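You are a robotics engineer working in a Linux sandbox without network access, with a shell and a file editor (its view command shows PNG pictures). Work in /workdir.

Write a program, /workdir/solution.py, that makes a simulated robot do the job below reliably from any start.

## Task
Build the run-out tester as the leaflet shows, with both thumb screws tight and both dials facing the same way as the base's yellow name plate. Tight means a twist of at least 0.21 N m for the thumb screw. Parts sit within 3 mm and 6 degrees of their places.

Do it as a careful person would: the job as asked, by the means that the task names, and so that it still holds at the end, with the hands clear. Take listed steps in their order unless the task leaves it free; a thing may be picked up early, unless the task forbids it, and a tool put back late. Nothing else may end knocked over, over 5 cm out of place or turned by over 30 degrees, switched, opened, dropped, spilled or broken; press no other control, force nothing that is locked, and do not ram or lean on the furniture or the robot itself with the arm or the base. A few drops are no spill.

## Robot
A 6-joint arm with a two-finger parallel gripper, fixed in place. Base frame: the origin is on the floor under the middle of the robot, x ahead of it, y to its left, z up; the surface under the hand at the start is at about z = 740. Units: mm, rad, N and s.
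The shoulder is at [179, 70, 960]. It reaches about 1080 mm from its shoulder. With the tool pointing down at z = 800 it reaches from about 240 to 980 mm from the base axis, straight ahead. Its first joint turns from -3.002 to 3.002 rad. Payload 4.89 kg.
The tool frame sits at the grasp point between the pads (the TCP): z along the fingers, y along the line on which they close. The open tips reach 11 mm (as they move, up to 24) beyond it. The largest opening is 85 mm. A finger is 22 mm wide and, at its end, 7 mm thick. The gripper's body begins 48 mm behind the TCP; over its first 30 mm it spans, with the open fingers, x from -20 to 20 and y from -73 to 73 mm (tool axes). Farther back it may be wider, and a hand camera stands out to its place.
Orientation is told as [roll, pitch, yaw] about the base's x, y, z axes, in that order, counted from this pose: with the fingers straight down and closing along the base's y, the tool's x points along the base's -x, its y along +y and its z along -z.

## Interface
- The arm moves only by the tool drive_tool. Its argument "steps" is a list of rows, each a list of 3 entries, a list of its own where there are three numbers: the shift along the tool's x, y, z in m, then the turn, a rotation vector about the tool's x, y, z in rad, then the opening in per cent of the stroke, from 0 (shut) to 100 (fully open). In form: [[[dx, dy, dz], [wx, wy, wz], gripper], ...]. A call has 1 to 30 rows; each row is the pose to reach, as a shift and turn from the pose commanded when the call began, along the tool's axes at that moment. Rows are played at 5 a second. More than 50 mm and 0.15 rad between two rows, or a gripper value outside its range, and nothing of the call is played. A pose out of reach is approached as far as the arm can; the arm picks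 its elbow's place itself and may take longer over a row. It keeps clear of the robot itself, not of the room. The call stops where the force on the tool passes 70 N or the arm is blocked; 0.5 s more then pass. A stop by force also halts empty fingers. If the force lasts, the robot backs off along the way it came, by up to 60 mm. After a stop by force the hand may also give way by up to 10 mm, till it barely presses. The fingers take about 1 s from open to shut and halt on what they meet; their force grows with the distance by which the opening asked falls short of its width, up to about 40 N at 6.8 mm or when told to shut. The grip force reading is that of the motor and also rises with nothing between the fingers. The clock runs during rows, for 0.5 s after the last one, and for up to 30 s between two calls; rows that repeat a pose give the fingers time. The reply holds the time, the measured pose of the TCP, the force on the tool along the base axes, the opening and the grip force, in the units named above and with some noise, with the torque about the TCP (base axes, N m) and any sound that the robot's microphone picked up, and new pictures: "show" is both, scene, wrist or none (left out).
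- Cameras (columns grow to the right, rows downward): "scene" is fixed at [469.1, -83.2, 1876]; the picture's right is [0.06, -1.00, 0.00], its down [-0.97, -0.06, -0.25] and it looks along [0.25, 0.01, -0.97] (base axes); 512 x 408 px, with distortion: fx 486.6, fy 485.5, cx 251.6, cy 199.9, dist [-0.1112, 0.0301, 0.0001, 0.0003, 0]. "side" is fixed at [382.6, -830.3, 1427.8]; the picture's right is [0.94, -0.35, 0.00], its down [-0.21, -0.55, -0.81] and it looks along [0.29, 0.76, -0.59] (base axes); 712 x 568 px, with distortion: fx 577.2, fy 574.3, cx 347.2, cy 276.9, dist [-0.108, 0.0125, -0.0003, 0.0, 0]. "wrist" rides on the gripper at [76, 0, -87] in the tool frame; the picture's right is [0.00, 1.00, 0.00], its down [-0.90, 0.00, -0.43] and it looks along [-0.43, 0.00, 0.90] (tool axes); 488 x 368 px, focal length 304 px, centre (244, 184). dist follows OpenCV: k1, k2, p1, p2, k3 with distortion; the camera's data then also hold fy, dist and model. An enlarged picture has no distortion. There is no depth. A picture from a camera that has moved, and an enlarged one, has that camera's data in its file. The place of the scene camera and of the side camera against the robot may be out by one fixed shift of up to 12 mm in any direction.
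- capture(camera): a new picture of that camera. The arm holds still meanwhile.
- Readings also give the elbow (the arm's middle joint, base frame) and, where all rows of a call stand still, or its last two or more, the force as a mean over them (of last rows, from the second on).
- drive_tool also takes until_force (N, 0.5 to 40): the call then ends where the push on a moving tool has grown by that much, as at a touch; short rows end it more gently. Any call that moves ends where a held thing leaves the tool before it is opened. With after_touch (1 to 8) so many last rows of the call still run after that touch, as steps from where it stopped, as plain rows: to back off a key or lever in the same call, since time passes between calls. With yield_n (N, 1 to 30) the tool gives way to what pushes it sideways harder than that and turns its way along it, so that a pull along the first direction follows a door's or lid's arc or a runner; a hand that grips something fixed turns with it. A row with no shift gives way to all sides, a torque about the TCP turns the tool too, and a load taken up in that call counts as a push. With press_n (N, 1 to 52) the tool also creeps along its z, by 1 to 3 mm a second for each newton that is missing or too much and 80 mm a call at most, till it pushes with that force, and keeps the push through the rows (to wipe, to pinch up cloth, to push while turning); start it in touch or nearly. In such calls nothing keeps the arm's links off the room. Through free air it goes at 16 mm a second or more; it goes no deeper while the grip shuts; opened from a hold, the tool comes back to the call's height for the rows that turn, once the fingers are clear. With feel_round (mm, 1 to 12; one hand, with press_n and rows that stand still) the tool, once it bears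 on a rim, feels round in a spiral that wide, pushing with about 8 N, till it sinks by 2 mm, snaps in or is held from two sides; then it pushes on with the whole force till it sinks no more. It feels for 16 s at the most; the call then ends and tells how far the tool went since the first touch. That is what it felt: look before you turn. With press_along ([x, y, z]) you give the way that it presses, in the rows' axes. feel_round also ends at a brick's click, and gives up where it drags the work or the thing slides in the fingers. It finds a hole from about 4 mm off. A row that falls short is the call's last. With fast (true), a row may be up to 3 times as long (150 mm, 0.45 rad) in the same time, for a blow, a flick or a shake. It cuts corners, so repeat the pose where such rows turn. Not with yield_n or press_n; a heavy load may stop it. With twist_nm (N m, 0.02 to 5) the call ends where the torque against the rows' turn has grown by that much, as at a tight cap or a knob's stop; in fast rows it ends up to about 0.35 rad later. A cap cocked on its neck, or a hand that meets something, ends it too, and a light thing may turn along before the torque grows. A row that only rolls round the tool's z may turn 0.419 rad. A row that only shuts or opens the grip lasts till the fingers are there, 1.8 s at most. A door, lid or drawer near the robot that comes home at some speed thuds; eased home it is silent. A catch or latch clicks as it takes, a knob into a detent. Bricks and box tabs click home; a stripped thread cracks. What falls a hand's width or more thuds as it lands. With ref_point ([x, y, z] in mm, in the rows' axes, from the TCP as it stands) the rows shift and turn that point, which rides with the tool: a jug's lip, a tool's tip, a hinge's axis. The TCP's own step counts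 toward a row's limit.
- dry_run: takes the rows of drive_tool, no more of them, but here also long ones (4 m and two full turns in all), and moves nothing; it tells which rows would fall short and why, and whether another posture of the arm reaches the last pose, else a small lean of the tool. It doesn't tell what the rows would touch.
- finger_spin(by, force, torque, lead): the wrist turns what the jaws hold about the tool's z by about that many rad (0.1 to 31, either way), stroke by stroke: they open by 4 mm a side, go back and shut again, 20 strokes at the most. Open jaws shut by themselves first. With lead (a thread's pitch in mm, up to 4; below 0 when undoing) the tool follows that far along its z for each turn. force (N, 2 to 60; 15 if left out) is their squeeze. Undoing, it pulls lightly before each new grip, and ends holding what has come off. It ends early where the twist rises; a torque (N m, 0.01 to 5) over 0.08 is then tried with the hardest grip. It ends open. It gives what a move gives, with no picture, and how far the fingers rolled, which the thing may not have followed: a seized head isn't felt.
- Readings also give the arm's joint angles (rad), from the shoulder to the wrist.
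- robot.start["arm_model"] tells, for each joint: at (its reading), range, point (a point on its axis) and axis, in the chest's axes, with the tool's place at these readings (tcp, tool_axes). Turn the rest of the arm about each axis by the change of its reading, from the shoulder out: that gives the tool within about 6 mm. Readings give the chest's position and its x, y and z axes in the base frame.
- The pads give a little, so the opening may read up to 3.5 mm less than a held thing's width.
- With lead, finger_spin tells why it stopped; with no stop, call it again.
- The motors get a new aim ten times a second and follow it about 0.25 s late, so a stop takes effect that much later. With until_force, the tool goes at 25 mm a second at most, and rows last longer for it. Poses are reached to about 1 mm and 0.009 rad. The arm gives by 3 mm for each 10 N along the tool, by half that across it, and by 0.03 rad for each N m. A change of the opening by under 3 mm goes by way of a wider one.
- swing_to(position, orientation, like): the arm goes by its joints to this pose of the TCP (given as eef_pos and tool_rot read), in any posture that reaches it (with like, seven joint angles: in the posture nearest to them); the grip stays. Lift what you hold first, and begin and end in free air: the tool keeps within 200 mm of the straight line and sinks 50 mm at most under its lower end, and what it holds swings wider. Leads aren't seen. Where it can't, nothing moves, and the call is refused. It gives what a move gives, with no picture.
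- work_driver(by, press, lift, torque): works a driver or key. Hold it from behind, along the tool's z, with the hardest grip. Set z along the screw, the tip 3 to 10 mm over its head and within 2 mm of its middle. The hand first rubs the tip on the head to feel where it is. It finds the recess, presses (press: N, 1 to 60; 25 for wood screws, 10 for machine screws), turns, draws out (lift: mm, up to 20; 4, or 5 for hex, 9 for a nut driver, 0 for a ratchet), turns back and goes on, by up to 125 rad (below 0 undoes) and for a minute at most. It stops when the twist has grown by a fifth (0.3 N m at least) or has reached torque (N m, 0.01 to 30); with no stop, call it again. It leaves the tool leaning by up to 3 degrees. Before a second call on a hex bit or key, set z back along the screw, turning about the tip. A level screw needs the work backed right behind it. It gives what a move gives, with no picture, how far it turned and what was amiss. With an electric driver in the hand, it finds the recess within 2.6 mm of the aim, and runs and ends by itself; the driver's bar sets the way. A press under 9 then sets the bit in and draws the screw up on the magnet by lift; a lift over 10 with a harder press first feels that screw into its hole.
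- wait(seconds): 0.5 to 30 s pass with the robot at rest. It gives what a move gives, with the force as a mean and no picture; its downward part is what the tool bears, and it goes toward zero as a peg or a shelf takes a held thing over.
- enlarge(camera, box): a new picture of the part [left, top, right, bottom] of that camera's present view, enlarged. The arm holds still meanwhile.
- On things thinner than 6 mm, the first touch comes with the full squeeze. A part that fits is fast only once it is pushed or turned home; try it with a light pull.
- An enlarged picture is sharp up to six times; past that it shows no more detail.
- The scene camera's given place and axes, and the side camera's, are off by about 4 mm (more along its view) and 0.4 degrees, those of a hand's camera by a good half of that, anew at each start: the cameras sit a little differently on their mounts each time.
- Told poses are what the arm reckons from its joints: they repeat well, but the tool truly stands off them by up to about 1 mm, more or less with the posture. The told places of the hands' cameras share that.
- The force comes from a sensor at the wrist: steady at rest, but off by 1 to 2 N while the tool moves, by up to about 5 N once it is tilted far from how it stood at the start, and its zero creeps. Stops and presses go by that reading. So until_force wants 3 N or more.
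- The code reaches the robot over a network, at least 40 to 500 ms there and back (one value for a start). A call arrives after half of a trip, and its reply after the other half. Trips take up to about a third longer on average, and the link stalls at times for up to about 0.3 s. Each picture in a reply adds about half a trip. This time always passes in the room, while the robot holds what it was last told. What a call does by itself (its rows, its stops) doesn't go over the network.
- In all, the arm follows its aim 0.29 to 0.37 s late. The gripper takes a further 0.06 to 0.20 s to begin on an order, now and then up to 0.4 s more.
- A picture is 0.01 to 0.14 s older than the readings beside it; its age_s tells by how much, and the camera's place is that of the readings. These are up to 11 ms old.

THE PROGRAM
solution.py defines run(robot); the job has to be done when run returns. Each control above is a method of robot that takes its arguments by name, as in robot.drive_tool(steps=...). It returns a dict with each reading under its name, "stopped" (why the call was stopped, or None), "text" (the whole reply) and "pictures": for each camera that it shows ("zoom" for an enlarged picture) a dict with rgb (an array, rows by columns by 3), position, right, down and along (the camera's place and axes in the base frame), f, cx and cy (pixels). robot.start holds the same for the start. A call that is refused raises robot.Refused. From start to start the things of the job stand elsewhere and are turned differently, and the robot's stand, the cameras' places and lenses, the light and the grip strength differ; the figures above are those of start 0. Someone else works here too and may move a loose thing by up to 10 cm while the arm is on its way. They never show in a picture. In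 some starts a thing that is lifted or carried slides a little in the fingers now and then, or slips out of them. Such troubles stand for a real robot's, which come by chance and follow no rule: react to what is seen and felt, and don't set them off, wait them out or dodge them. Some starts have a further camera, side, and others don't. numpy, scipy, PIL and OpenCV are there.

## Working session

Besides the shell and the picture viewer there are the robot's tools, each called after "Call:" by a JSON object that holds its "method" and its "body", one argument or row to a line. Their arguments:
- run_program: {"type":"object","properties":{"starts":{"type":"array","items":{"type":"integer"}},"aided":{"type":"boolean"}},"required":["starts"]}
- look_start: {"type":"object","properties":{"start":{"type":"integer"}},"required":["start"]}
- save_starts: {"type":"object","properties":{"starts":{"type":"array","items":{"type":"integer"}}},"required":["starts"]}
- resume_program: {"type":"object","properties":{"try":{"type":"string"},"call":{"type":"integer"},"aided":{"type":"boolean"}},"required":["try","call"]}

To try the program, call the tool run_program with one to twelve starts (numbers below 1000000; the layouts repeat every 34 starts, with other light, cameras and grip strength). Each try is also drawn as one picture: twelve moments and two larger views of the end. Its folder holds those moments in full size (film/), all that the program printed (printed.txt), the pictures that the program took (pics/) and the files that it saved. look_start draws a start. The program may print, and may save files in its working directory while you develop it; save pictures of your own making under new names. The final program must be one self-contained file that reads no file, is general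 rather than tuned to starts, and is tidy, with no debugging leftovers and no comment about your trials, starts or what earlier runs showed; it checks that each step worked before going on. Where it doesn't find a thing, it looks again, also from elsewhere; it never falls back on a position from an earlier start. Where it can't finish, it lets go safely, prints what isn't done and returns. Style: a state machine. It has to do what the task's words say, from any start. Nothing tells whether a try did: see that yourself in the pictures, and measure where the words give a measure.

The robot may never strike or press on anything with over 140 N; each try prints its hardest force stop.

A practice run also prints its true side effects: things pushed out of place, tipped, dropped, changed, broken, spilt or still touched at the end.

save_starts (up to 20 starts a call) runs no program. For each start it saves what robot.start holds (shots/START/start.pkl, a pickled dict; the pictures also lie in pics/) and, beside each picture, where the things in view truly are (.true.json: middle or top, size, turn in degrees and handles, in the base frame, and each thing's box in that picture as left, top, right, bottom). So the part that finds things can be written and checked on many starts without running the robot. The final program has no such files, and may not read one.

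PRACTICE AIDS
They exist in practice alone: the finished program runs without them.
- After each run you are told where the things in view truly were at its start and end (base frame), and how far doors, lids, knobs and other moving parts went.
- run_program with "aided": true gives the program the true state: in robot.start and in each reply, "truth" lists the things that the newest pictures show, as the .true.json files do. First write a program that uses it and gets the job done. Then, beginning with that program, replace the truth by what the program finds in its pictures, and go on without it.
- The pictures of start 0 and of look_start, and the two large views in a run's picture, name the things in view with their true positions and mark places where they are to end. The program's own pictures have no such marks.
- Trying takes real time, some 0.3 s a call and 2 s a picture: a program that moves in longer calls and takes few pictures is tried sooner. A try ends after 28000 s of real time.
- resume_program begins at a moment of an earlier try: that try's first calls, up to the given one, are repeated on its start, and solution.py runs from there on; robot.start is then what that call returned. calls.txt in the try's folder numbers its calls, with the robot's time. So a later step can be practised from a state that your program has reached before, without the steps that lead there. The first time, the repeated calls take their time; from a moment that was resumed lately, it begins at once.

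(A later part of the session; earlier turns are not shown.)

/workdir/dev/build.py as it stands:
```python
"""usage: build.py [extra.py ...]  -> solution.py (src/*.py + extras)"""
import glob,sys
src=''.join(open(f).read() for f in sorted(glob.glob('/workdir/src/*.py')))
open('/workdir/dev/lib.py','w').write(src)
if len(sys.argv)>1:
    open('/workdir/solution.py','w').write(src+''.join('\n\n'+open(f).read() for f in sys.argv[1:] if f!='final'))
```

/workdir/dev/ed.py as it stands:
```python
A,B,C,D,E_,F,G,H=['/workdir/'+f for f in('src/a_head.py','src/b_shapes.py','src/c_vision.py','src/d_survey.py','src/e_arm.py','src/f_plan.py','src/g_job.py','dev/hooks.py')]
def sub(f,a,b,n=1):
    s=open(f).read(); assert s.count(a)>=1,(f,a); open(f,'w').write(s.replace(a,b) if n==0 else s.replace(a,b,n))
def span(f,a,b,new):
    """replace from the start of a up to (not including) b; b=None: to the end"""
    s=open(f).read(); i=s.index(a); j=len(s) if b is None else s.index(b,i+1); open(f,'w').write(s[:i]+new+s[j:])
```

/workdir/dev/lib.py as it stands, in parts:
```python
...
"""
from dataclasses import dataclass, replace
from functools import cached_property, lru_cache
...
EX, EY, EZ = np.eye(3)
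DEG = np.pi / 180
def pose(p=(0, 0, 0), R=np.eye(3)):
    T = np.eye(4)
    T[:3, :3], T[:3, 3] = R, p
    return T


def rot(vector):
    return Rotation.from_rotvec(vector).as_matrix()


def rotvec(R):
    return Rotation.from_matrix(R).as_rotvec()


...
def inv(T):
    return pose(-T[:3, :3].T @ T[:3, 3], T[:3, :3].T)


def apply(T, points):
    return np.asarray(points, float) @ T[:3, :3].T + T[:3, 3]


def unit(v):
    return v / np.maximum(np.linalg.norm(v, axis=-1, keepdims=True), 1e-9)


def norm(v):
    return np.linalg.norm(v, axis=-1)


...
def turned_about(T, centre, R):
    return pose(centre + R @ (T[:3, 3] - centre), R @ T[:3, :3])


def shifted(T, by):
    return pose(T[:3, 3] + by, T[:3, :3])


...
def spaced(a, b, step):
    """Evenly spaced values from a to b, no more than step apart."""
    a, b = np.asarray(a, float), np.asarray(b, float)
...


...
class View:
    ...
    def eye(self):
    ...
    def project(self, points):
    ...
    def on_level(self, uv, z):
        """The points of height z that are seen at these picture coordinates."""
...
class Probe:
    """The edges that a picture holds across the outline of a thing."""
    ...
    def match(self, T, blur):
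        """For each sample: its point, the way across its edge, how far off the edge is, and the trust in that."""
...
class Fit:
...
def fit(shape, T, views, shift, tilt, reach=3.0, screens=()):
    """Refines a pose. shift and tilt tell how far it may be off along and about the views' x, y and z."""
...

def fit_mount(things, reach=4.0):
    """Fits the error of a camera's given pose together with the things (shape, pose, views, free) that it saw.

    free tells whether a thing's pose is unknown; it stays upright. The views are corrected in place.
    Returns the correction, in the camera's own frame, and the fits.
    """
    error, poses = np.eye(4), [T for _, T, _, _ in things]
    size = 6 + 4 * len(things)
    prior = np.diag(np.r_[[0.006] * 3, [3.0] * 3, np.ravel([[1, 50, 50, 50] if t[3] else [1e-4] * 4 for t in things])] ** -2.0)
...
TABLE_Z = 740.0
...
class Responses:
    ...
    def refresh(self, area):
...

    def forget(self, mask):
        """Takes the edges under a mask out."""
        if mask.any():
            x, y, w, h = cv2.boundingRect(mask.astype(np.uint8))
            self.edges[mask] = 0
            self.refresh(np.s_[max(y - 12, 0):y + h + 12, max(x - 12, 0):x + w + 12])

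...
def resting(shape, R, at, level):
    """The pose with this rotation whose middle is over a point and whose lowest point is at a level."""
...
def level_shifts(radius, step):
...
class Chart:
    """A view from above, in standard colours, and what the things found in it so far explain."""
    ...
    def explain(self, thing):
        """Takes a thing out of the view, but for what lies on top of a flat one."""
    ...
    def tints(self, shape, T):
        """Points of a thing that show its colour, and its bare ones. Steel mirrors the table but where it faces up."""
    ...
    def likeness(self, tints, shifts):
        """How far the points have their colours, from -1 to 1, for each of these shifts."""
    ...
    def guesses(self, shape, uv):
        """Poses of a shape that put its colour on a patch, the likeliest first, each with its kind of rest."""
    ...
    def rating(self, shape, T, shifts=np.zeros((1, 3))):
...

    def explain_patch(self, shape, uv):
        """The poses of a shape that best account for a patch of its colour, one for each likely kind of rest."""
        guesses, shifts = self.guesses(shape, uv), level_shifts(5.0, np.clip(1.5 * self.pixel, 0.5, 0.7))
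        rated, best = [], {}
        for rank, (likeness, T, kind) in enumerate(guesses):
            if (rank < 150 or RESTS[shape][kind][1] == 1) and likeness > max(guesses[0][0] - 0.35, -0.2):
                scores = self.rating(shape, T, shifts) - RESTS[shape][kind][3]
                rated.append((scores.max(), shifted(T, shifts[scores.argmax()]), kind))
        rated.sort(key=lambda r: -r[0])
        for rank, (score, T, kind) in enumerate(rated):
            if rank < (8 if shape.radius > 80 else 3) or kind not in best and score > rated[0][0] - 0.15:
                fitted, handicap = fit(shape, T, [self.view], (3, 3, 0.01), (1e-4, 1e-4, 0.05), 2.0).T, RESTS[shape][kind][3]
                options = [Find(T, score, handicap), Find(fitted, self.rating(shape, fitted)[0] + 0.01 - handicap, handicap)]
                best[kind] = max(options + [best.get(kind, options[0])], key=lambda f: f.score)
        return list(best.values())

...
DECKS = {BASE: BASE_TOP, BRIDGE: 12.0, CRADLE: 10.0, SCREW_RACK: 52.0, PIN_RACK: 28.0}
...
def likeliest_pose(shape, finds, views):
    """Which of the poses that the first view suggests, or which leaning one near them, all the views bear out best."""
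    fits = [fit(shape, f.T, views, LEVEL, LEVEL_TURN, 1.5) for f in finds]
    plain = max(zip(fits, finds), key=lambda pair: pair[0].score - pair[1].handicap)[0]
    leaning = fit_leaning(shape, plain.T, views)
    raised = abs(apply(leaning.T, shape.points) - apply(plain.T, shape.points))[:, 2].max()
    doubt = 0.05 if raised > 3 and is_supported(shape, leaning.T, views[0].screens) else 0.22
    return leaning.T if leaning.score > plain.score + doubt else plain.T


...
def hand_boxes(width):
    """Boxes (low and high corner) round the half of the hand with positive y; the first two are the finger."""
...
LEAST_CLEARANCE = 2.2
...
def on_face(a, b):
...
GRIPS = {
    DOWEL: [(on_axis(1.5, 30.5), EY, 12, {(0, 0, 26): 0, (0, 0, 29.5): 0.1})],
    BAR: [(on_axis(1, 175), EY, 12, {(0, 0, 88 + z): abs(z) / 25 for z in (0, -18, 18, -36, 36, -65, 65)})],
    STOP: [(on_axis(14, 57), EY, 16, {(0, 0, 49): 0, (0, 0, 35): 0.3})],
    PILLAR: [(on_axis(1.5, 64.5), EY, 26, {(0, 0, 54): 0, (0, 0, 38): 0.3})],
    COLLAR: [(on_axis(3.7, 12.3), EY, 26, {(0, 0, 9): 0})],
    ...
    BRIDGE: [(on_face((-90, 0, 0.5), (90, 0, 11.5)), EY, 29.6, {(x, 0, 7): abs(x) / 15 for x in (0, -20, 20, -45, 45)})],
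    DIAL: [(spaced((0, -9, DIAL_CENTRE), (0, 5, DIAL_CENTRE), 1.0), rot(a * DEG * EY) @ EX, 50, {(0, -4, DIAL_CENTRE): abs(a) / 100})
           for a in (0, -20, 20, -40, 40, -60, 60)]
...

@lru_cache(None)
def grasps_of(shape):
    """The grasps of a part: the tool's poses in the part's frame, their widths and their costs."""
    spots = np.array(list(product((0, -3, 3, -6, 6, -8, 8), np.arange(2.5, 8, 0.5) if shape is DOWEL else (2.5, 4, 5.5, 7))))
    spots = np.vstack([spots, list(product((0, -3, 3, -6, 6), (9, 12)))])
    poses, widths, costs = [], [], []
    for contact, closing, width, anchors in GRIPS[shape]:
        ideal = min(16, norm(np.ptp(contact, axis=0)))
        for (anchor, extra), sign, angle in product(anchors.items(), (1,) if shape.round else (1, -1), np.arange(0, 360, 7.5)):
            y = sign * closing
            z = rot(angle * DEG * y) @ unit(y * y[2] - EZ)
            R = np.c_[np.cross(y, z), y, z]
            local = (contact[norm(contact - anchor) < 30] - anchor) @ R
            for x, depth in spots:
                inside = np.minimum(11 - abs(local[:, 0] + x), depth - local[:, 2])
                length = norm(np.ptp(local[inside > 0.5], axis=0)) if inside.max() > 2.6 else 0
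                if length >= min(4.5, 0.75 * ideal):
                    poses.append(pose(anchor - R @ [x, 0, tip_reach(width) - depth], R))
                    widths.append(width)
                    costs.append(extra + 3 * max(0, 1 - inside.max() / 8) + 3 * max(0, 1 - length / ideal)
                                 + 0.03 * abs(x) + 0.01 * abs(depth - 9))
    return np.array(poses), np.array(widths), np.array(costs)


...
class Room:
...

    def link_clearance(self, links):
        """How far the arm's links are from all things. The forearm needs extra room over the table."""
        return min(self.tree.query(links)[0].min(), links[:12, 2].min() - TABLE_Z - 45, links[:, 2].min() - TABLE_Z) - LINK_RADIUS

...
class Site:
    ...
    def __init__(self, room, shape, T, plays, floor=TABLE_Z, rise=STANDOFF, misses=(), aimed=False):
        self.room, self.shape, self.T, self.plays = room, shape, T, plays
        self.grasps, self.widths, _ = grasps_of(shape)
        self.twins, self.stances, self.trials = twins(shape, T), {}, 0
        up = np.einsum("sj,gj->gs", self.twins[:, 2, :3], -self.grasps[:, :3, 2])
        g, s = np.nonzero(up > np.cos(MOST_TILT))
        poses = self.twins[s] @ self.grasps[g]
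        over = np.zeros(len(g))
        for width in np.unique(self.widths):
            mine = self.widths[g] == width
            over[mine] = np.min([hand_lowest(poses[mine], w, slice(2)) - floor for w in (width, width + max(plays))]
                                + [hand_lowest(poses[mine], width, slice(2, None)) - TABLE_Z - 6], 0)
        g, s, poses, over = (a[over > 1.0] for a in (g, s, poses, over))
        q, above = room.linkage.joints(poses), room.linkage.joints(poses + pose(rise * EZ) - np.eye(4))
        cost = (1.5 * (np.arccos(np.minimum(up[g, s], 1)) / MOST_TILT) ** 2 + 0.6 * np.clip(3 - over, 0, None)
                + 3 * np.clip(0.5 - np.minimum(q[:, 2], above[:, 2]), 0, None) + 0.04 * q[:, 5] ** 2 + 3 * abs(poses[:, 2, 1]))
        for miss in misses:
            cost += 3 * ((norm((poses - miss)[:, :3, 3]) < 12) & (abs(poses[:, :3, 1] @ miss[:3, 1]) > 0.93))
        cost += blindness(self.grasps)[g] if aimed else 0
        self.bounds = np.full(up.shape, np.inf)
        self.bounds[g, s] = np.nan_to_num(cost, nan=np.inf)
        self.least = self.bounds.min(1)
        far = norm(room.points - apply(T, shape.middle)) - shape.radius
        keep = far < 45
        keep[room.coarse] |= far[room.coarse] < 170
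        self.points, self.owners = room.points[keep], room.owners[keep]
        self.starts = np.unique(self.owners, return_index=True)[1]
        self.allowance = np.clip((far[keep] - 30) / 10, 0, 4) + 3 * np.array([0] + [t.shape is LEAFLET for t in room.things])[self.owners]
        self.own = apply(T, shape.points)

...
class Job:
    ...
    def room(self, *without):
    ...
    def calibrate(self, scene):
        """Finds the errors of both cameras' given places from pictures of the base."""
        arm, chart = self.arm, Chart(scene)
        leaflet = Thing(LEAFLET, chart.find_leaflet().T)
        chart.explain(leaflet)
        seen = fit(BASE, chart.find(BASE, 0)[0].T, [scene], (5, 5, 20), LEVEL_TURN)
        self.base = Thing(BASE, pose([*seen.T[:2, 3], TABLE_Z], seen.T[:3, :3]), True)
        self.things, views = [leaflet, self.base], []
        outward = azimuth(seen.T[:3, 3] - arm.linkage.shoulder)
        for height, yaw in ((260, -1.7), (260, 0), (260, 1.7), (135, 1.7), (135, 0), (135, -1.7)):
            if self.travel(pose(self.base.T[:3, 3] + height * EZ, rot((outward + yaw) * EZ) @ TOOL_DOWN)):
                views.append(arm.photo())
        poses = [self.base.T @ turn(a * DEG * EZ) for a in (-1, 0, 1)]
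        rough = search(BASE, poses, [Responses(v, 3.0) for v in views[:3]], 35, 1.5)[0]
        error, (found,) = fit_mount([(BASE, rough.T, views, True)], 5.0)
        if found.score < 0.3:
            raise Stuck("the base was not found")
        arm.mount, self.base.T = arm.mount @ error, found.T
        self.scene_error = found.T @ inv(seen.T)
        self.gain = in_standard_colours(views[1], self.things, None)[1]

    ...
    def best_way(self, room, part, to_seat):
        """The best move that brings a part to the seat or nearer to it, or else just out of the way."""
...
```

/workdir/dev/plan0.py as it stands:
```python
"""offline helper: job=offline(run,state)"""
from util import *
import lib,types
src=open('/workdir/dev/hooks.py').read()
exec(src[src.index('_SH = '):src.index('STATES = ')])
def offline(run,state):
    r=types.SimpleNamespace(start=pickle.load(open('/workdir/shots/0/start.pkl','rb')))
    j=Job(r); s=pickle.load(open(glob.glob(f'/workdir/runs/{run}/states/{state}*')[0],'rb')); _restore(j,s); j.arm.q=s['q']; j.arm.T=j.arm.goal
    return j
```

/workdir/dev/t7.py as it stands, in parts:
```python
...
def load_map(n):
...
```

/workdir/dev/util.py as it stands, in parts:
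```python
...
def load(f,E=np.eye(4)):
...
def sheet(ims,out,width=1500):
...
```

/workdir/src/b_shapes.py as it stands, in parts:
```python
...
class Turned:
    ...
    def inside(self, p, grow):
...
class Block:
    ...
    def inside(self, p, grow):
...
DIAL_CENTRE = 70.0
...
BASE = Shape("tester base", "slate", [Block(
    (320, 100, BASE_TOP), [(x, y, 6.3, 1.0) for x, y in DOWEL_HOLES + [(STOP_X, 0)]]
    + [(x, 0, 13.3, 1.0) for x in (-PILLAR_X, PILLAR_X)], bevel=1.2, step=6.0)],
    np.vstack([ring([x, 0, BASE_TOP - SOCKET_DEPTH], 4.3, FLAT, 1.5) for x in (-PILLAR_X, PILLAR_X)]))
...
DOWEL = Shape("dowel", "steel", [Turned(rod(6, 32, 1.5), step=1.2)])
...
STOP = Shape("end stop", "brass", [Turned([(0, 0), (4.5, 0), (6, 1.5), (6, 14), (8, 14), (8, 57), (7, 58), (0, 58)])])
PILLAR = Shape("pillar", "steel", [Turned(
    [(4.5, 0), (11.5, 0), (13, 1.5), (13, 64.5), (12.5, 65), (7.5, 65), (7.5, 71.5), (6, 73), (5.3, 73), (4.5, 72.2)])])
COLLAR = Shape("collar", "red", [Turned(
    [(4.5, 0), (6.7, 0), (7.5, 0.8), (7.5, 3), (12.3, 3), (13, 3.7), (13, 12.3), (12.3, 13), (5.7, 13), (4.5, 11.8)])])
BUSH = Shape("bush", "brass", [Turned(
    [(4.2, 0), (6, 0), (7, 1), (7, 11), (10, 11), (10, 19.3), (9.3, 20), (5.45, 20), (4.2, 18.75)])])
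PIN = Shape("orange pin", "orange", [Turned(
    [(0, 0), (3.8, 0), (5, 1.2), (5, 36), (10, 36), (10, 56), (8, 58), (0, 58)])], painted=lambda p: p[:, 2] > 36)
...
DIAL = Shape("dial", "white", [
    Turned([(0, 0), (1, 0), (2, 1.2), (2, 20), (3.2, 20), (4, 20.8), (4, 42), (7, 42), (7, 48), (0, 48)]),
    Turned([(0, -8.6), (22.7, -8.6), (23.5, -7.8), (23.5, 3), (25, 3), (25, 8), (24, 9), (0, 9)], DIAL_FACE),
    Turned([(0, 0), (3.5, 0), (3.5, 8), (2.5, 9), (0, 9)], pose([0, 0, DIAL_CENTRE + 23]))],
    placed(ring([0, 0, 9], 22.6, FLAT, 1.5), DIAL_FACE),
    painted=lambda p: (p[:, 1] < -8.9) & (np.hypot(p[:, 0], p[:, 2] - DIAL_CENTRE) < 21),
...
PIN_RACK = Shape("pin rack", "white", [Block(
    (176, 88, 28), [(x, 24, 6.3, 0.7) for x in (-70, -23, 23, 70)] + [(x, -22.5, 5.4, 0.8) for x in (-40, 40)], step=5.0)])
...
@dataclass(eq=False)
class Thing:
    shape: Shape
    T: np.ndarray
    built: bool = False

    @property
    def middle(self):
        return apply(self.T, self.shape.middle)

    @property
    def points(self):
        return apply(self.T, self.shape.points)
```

View /tmp/a.png

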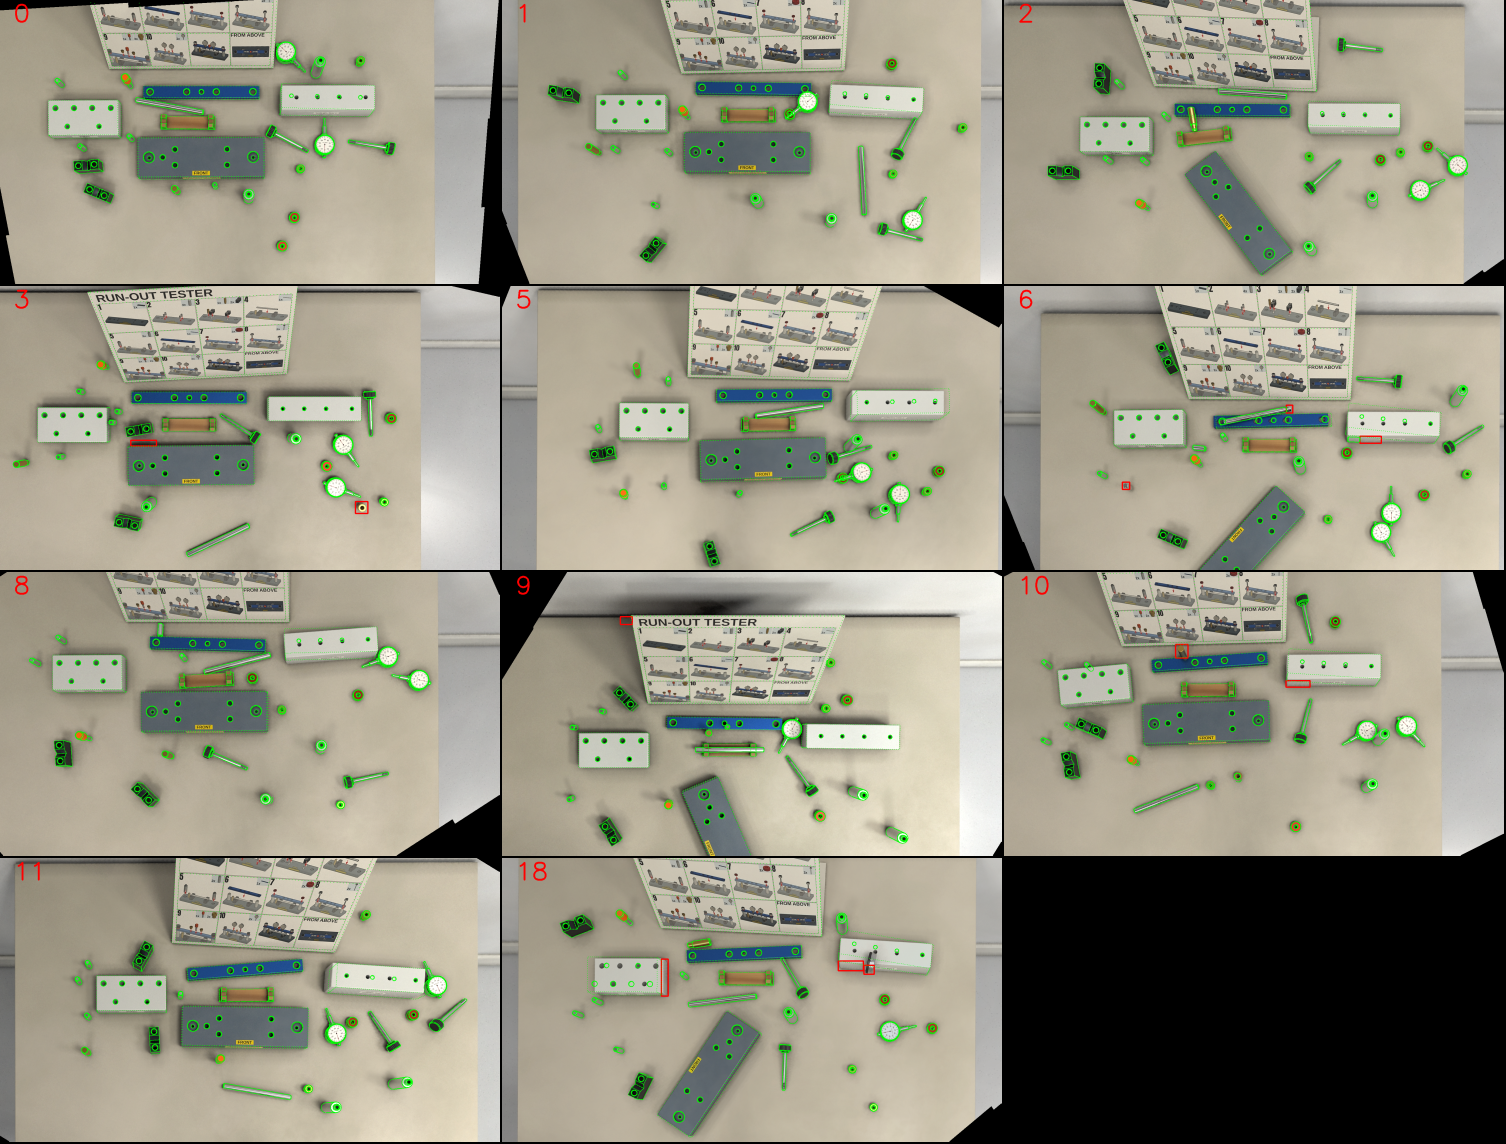

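```bash
cd /workdir/dev && python3 - <<'E'
from ed import *
span(C,'def fit_mount(',None,'''def fit_mount(shape, T, views, reach=5.0):
    """Fits the error of a camera's given pose together with the place and heading of a thing that it saw.

    The views are corrected in place. Returns the correction, in the camera's own frame, and the thing's fit.
    """
    error, prior = np.eye(4), np.diag(np.r_[[0.006] * 3, [3.0] * 3, 1, 50, 50] ** -2.0)
    for blurs in ((reach, reach * 0.7, reach * 0.5), (reach * 0.4, reach * 0.25, 0.6), (0.5, 0.4, 0.3), (0.3, 0.25, 0.2)):
        probes = [Probe(v, shape, T, 2.5 * blurs[0]) for v in views]
        for blur in np.repeat(blurs, 3):
            H, g = prior.copy(), -prior @ np.r_[rotvec(error[:3, :3]), error[:3, 3], 0, 0, 0]
            for probe in probes:
                points, across, misses, trust = probe.match(T, blur)
                R, trust = probe.view.T[:3, :3], trust / max(len(points), 100) * 10
                J = np.c_[-np.cross(points - probe.view.eye, across) @ R, -across @ R,
                          np.cross(points - T[:3, 3], across)[:, 2], across[:, :2]]
                H += J.T @ (J * trust[:, None])
                g += J.T @ (trust * misses)
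            step = np.linalg.solve(H, g)
            change = pose(step[3:6], rot(step[:3]))
            error, T = error @ change, shifted(turned_about(T, T[:3, 3], rot(step[6] * EZ)), [*step[7:], 0])
            for view in views:
                view.T = view.T @ change
    support = np.concatenate([p.support(T) for p in probes])
    return error, Fit(T, support.sum() / (len(support) + 5), len(support))
''')
sub(G,'error, (found,) = fit_mount([(BASE, rough.T, views, True)], 5.0)','error, found = fit_mount(BASE, rough.T, views)')
sub(B,'''    built: bool = False
''','''    built: bool = False
    sure: bool = False
''')
sub(B,'''class Thing:
''','''class Thing:
    """A thing on the table. It is sure once the hand camera has borne it out."""
''')
sub(D,'''        guesses, shifts = self.guesses(shape, uv), level_shifts(5.0, np.clip(1.5 * self.pixel, 0.5, 0.7))
''','''        guesses = self.guesses(shape, uv)
        shifts = level_shifts(18.0, 1.0) if shape in DECKS else level_shifts(5.0, np.clip(1.5 * self.pixel, 0.5, 0.7))
''')
E
python3 build.py; cat > t8.py <<'E'
from t7 import *
for run in ('010_start0','010_start3','010_start5','010_start10','009_start8'):
    s=pickle.load(open(sorted(glob.glob(f'/workdir/runs/{run}/states/*'))[0],'rb')); b=s['things'][s['base']]['T'].copy(); b[2,3]=740
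    vs=[view(run,'p%03d'%k) for k in range(2,8)]; m0=inv(vs[0].d['tool'])@vs[0].T
    e,f=fit_mount(BASE,b,vs); print(run,(m0@e)[:3,3],rotvec(e[:3,:3])/DEG,'%.2f'%f.score,f.T[:3,3])
v=load_map(3); ch=Chart(v); uv=v.project(np.array([601,-433,760.]))[0].astype(int)
a=np.s_[uv[1]-40:uv[1]+40,uv[0]-40:uv[0]+40]
im=np.clip(v.rgb[a],0,255).astype(np.uint8); ims=[im]+[np.dstack([ch.masks[c][a]*255]*3).astype(np.uint8) for c in ('brass','table','white')]
hsv=cv2.cvtColor(v.rgb[a],cv2.COLOR_RGB2HSV); print(hsv[40,22:60:3].astype(float).round(2).tolist())
sheet([cv2.resize(i,None,fx=3,fy=3) for i in ims],'/tmp/b.png')
E
rm -f /tmp/b.png; python3 t8.py
```

```text
010_start0 [ 73.16  -0.02 -86.01] [-0.15 -0.18 -0.07] 0.66 [747.73  15.28 740.  ]
010_start3 [ 76.72  -0.51 -86.36] [0.05 0.06 0.01] 0.63 [695.39  58.24 740.  ]
010_start5 [ 77.    -0.95 -88.65] [ 0.03 -0.17 -0.05] 0.66 [ 702.7 -117.4  740. ]
010_start10 [ 73.89  -0.8  -85.45] [-0.03 -0.04 -0.01] 0.64 [760.32  17.85 740.  ]
009_start8 [ 80.17   1.65 -89.8 ] [0.2  0.21 0.07] 0.63 [798.    14.36 740.  ]
[[42.86, 0.17, 164.0], [44.44, 0.18, 152.0], [40.91, 0.16, 139.0], [40.8, 0.19, 129.0], [38.95, 0.44, 129.0], [43.2, 0.69, 144.0], [59.51, 0.48, 255.0], [58.32, 0.42, 255.0], [37.83, 0.82, 56.0], [34.05, 0.66, 56.0], [36.59, 0.67, 61.0], [36.73, 0.83, 59.0], [42.12, 0.76, 137.0]]
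```

View /tmp/b.png

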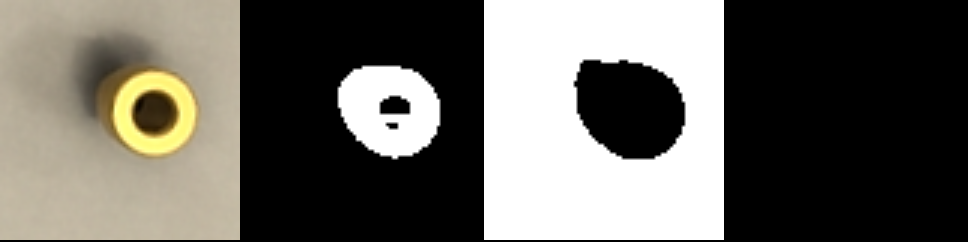

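```bash
cd /workdir/dev && python3 - <<'E'
from ed import *
# ---------------- survey side
sub(B,'''    """A thing on the table. It is sure once the hand camera has borne it out."""
''','''    """A thing on the table, and how far its pose is to be trusted: 1 once the hand camera has borne it out."""
''')
sub(B,"    sure: bool = False\n","    trust: float = 1.0\n")
sub(D,'''    def forget(self, mask):''','''    def blurred(self, spread):
        other = copy(self)
        other.spread, other.maps = spread, np.empty_like(self.maps)
        other.refresh(np.s_[:, :])
        return other

    def forget(self, mask):''')
sub(A,"from dataclasses import","from copy import copy\nfrom dataclasses import")
sub(D,'''    def explain_patch(self, shape, uv):''','''    def confirm(self, thing):
        """Takes a thing out of the view if it shows about where it is thought to be, and tells whether it does."""
        shifts = level_shifts(5.0, 1.0)
        ratings = self.rating(thing.shape, thing.T, shifts)
        if ratings.max() > 0.33:
            self.explain(Thing(thing.shape, shifted(thing.T, shifts[ratings.argmax()])))
        return ratings.max() > 0.33

    def explain_patch(self, shape, uv):''')
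sub(D,'''    return leaning.T if leaning.score > plain.score + doubt else plain.T''','''    return leaning if leaning.score > plain.score + doubt else plain


def fit_propped(shape, uv, charts):
    """The pose of a thing that shows at these pixels of the first chart and may be propped up in any way."""
    views, rng, poses = [c.view for c in charts], np.random.default_rng(0), []
    for R in Rotation.random(400 if shape.round else 1500, random_state=0).as_matrix():
        T = resting(shape, R, (0, 0), TABLE_Z)
        bulk = apply(T, shape.points.mean(0))
        poses.append(shifted(T, views[0].on_level(uv.mean(0), bulk[2]) - bulk))
    for radius, step, keep, scatter in ((26, 3.0, 24, 9 * DEG), (8, 1.6, 10, 4 * DEG), (4, 0.8, 6, 0)):
        shifts, rated = level_shifts(radius, step), []
        responses = [c.responses.blurred(step / c.pixel) for c in charts]
        for T in poses:
            scores = np.mean([0.6 * r.scores(shape, T, shifts) + 0.4 * c.likeness(c.tints(shape, T), shifts)
                              for c, r in zip(charts, responses)], 0)
            rated.append(Fit(shifted(T, shifts[scores.argmax()]), scores.max(), 0))
        best = sorted(rated, key=lambda f: -f.score)[:keep]
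        poses = [resting(shape, rot(change) @ f.T[:3, :3], apply(f.T, shape.middle), TABLE_Z)
                 for f in best for change in rng.normal(0, scatter, (20, 3)) * (np.arange(20) > 0)[:, None]]
    return max((fit(shape, f.T, views, 3, 0.1, 2.5) for f in best), key=lambda f: f.score)''')
# ---------------- planner
span(F,"    DIAL: [(spaced(","@lru_cache(None)",'''    DIAL: [(spaced((0, -8, DIAL_CENTRE), (0, 6, DIAL_CENTRE), 1.0), rot(a * DEG * EY) @ EX, 50, {(0, -3, DIAL_CENTRE): abs(a) / 100})
           for a in (0, -20, 20, -40, 40, -60, 60)],
}
for part in (DOWEL, STOP, PILLAR, COLLAR, BUSH, PIN):
    GRIPS[part].append((on_face(part.middle - [4, 4, 0], part.middle + [4, 4, 0]), EZ, part.high[2], {tuple(part.middle): 2}))


''')
sub(F,'''        for (anchor, extra), sign, angle in product(anchors.items(), (1,) if shape.round else (1, -1), np.arange(0, 360, 7.5)):
            y = sign * closing
            z = rot(angle * DEG * y) @ unit(y * y[2] - EZ)''','''        angles, start = ([0], EX) if closing is EZ else (np.arange(0, 360, 7.5), unit(closing * closing[2] - EZ))
        for (anchor, extra), sign, angle in product(anchors.items(), (1,) if shape.round else (1, -1), angles):
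            y = sign * closing
            z = rot(angle * DEG * y) @ start''')
sub(F,'''        g, s, poses, over = (a[over > 1.0] for a in (g, s, poses, over))
''','''            over[mine] *= room.admits(poses[mine], width + min(plays), Thing(shape, T))
        g, s, poses, over = (a[over > 1.0] for a in (g, s, poses, over))
''')
sub(F,'''    def link_clearance(self, links):''','''    def admits(self, poses, opening, part):
        """A quick test of many tool poses at a part: whether the fingers' edges keep out of the things beside it."""
        boxes = hand_boxes(opening)[:3]
        edges = np.array([(x, side * y, z) for (low, high), side in product(boxes, (-1, 1))
                          for x, y, z in product(*zip(low, high * [1, 1, 0] + high[2] * EZ)) if z == high[2]])
        free, tree = np.ones(len(poses), bool), cKDTree(part.points)
        for thing in self.things:
            if norm(thing.middle - part.middle) < thing.shape.radius + part.shape.radius + 30 and \\
                    np.isfinite(tree.query(thing.points[::3], distance_upper_bound=30)[0]).any():
                local = inv(thing.T) @ poses[free]
                points = edges @ local[:, :3, :3].transpose(0, 2, 1) + local[:, None, :3, 3]
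                free[free] = ~thing.shape.inside(points, 0.7 * LEAST_CLEARANCE).any(1)
        return free

    def link_clearance(self, links):''')
sub(F,'''        boxes = hand_boxes(opening)[:3]
        edges = np.array([(x, side * y, z) for (low, high), side in product(boxes, (-1, 1))
                          for x, y, z in product(*zip(low, high * [1, 1, 0] + high[2] * EZ)) if z == high[2]])
''','''        edges = np.array([(x, side * y, high[2]) for (low, high), side in product(hand_boxes(opening)[:3], (-1, 1))
                          for x, y in product((low[0], 0, high[0]), (low[1], high[1]))])
''')
E
python3 build.py; cat > t8.py <<'E'
from plan0 import *
from show import *
j=offline('010_start10','0070_look')
rack=[t for t in j.things if t.shape is PIN_RACK][0]
rack.T=shifted(rack.T,[-3.67,-2.62,0]); j.part.T=shifted(j.part.T,[.13,-.87,0])
t=time.time(); m=j.best_way(j.room(j.part),j.part,True); print(m and (m.cost,m.take.cost,m.take.opening,m.aside,grasps_of(DOWEL)[0][m.grasp][:3,2:].T),time.time()-t)
E
python3 t8.py
```

```text
(np.float64(7.445509218507954), np.float64(3.7403437014474203), np.float64(18.0), False, array([[ 0.13,  0.  , -0.99],
       [ 5.71,  0.  , 47.4 ]])) 4.726764917373657
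```

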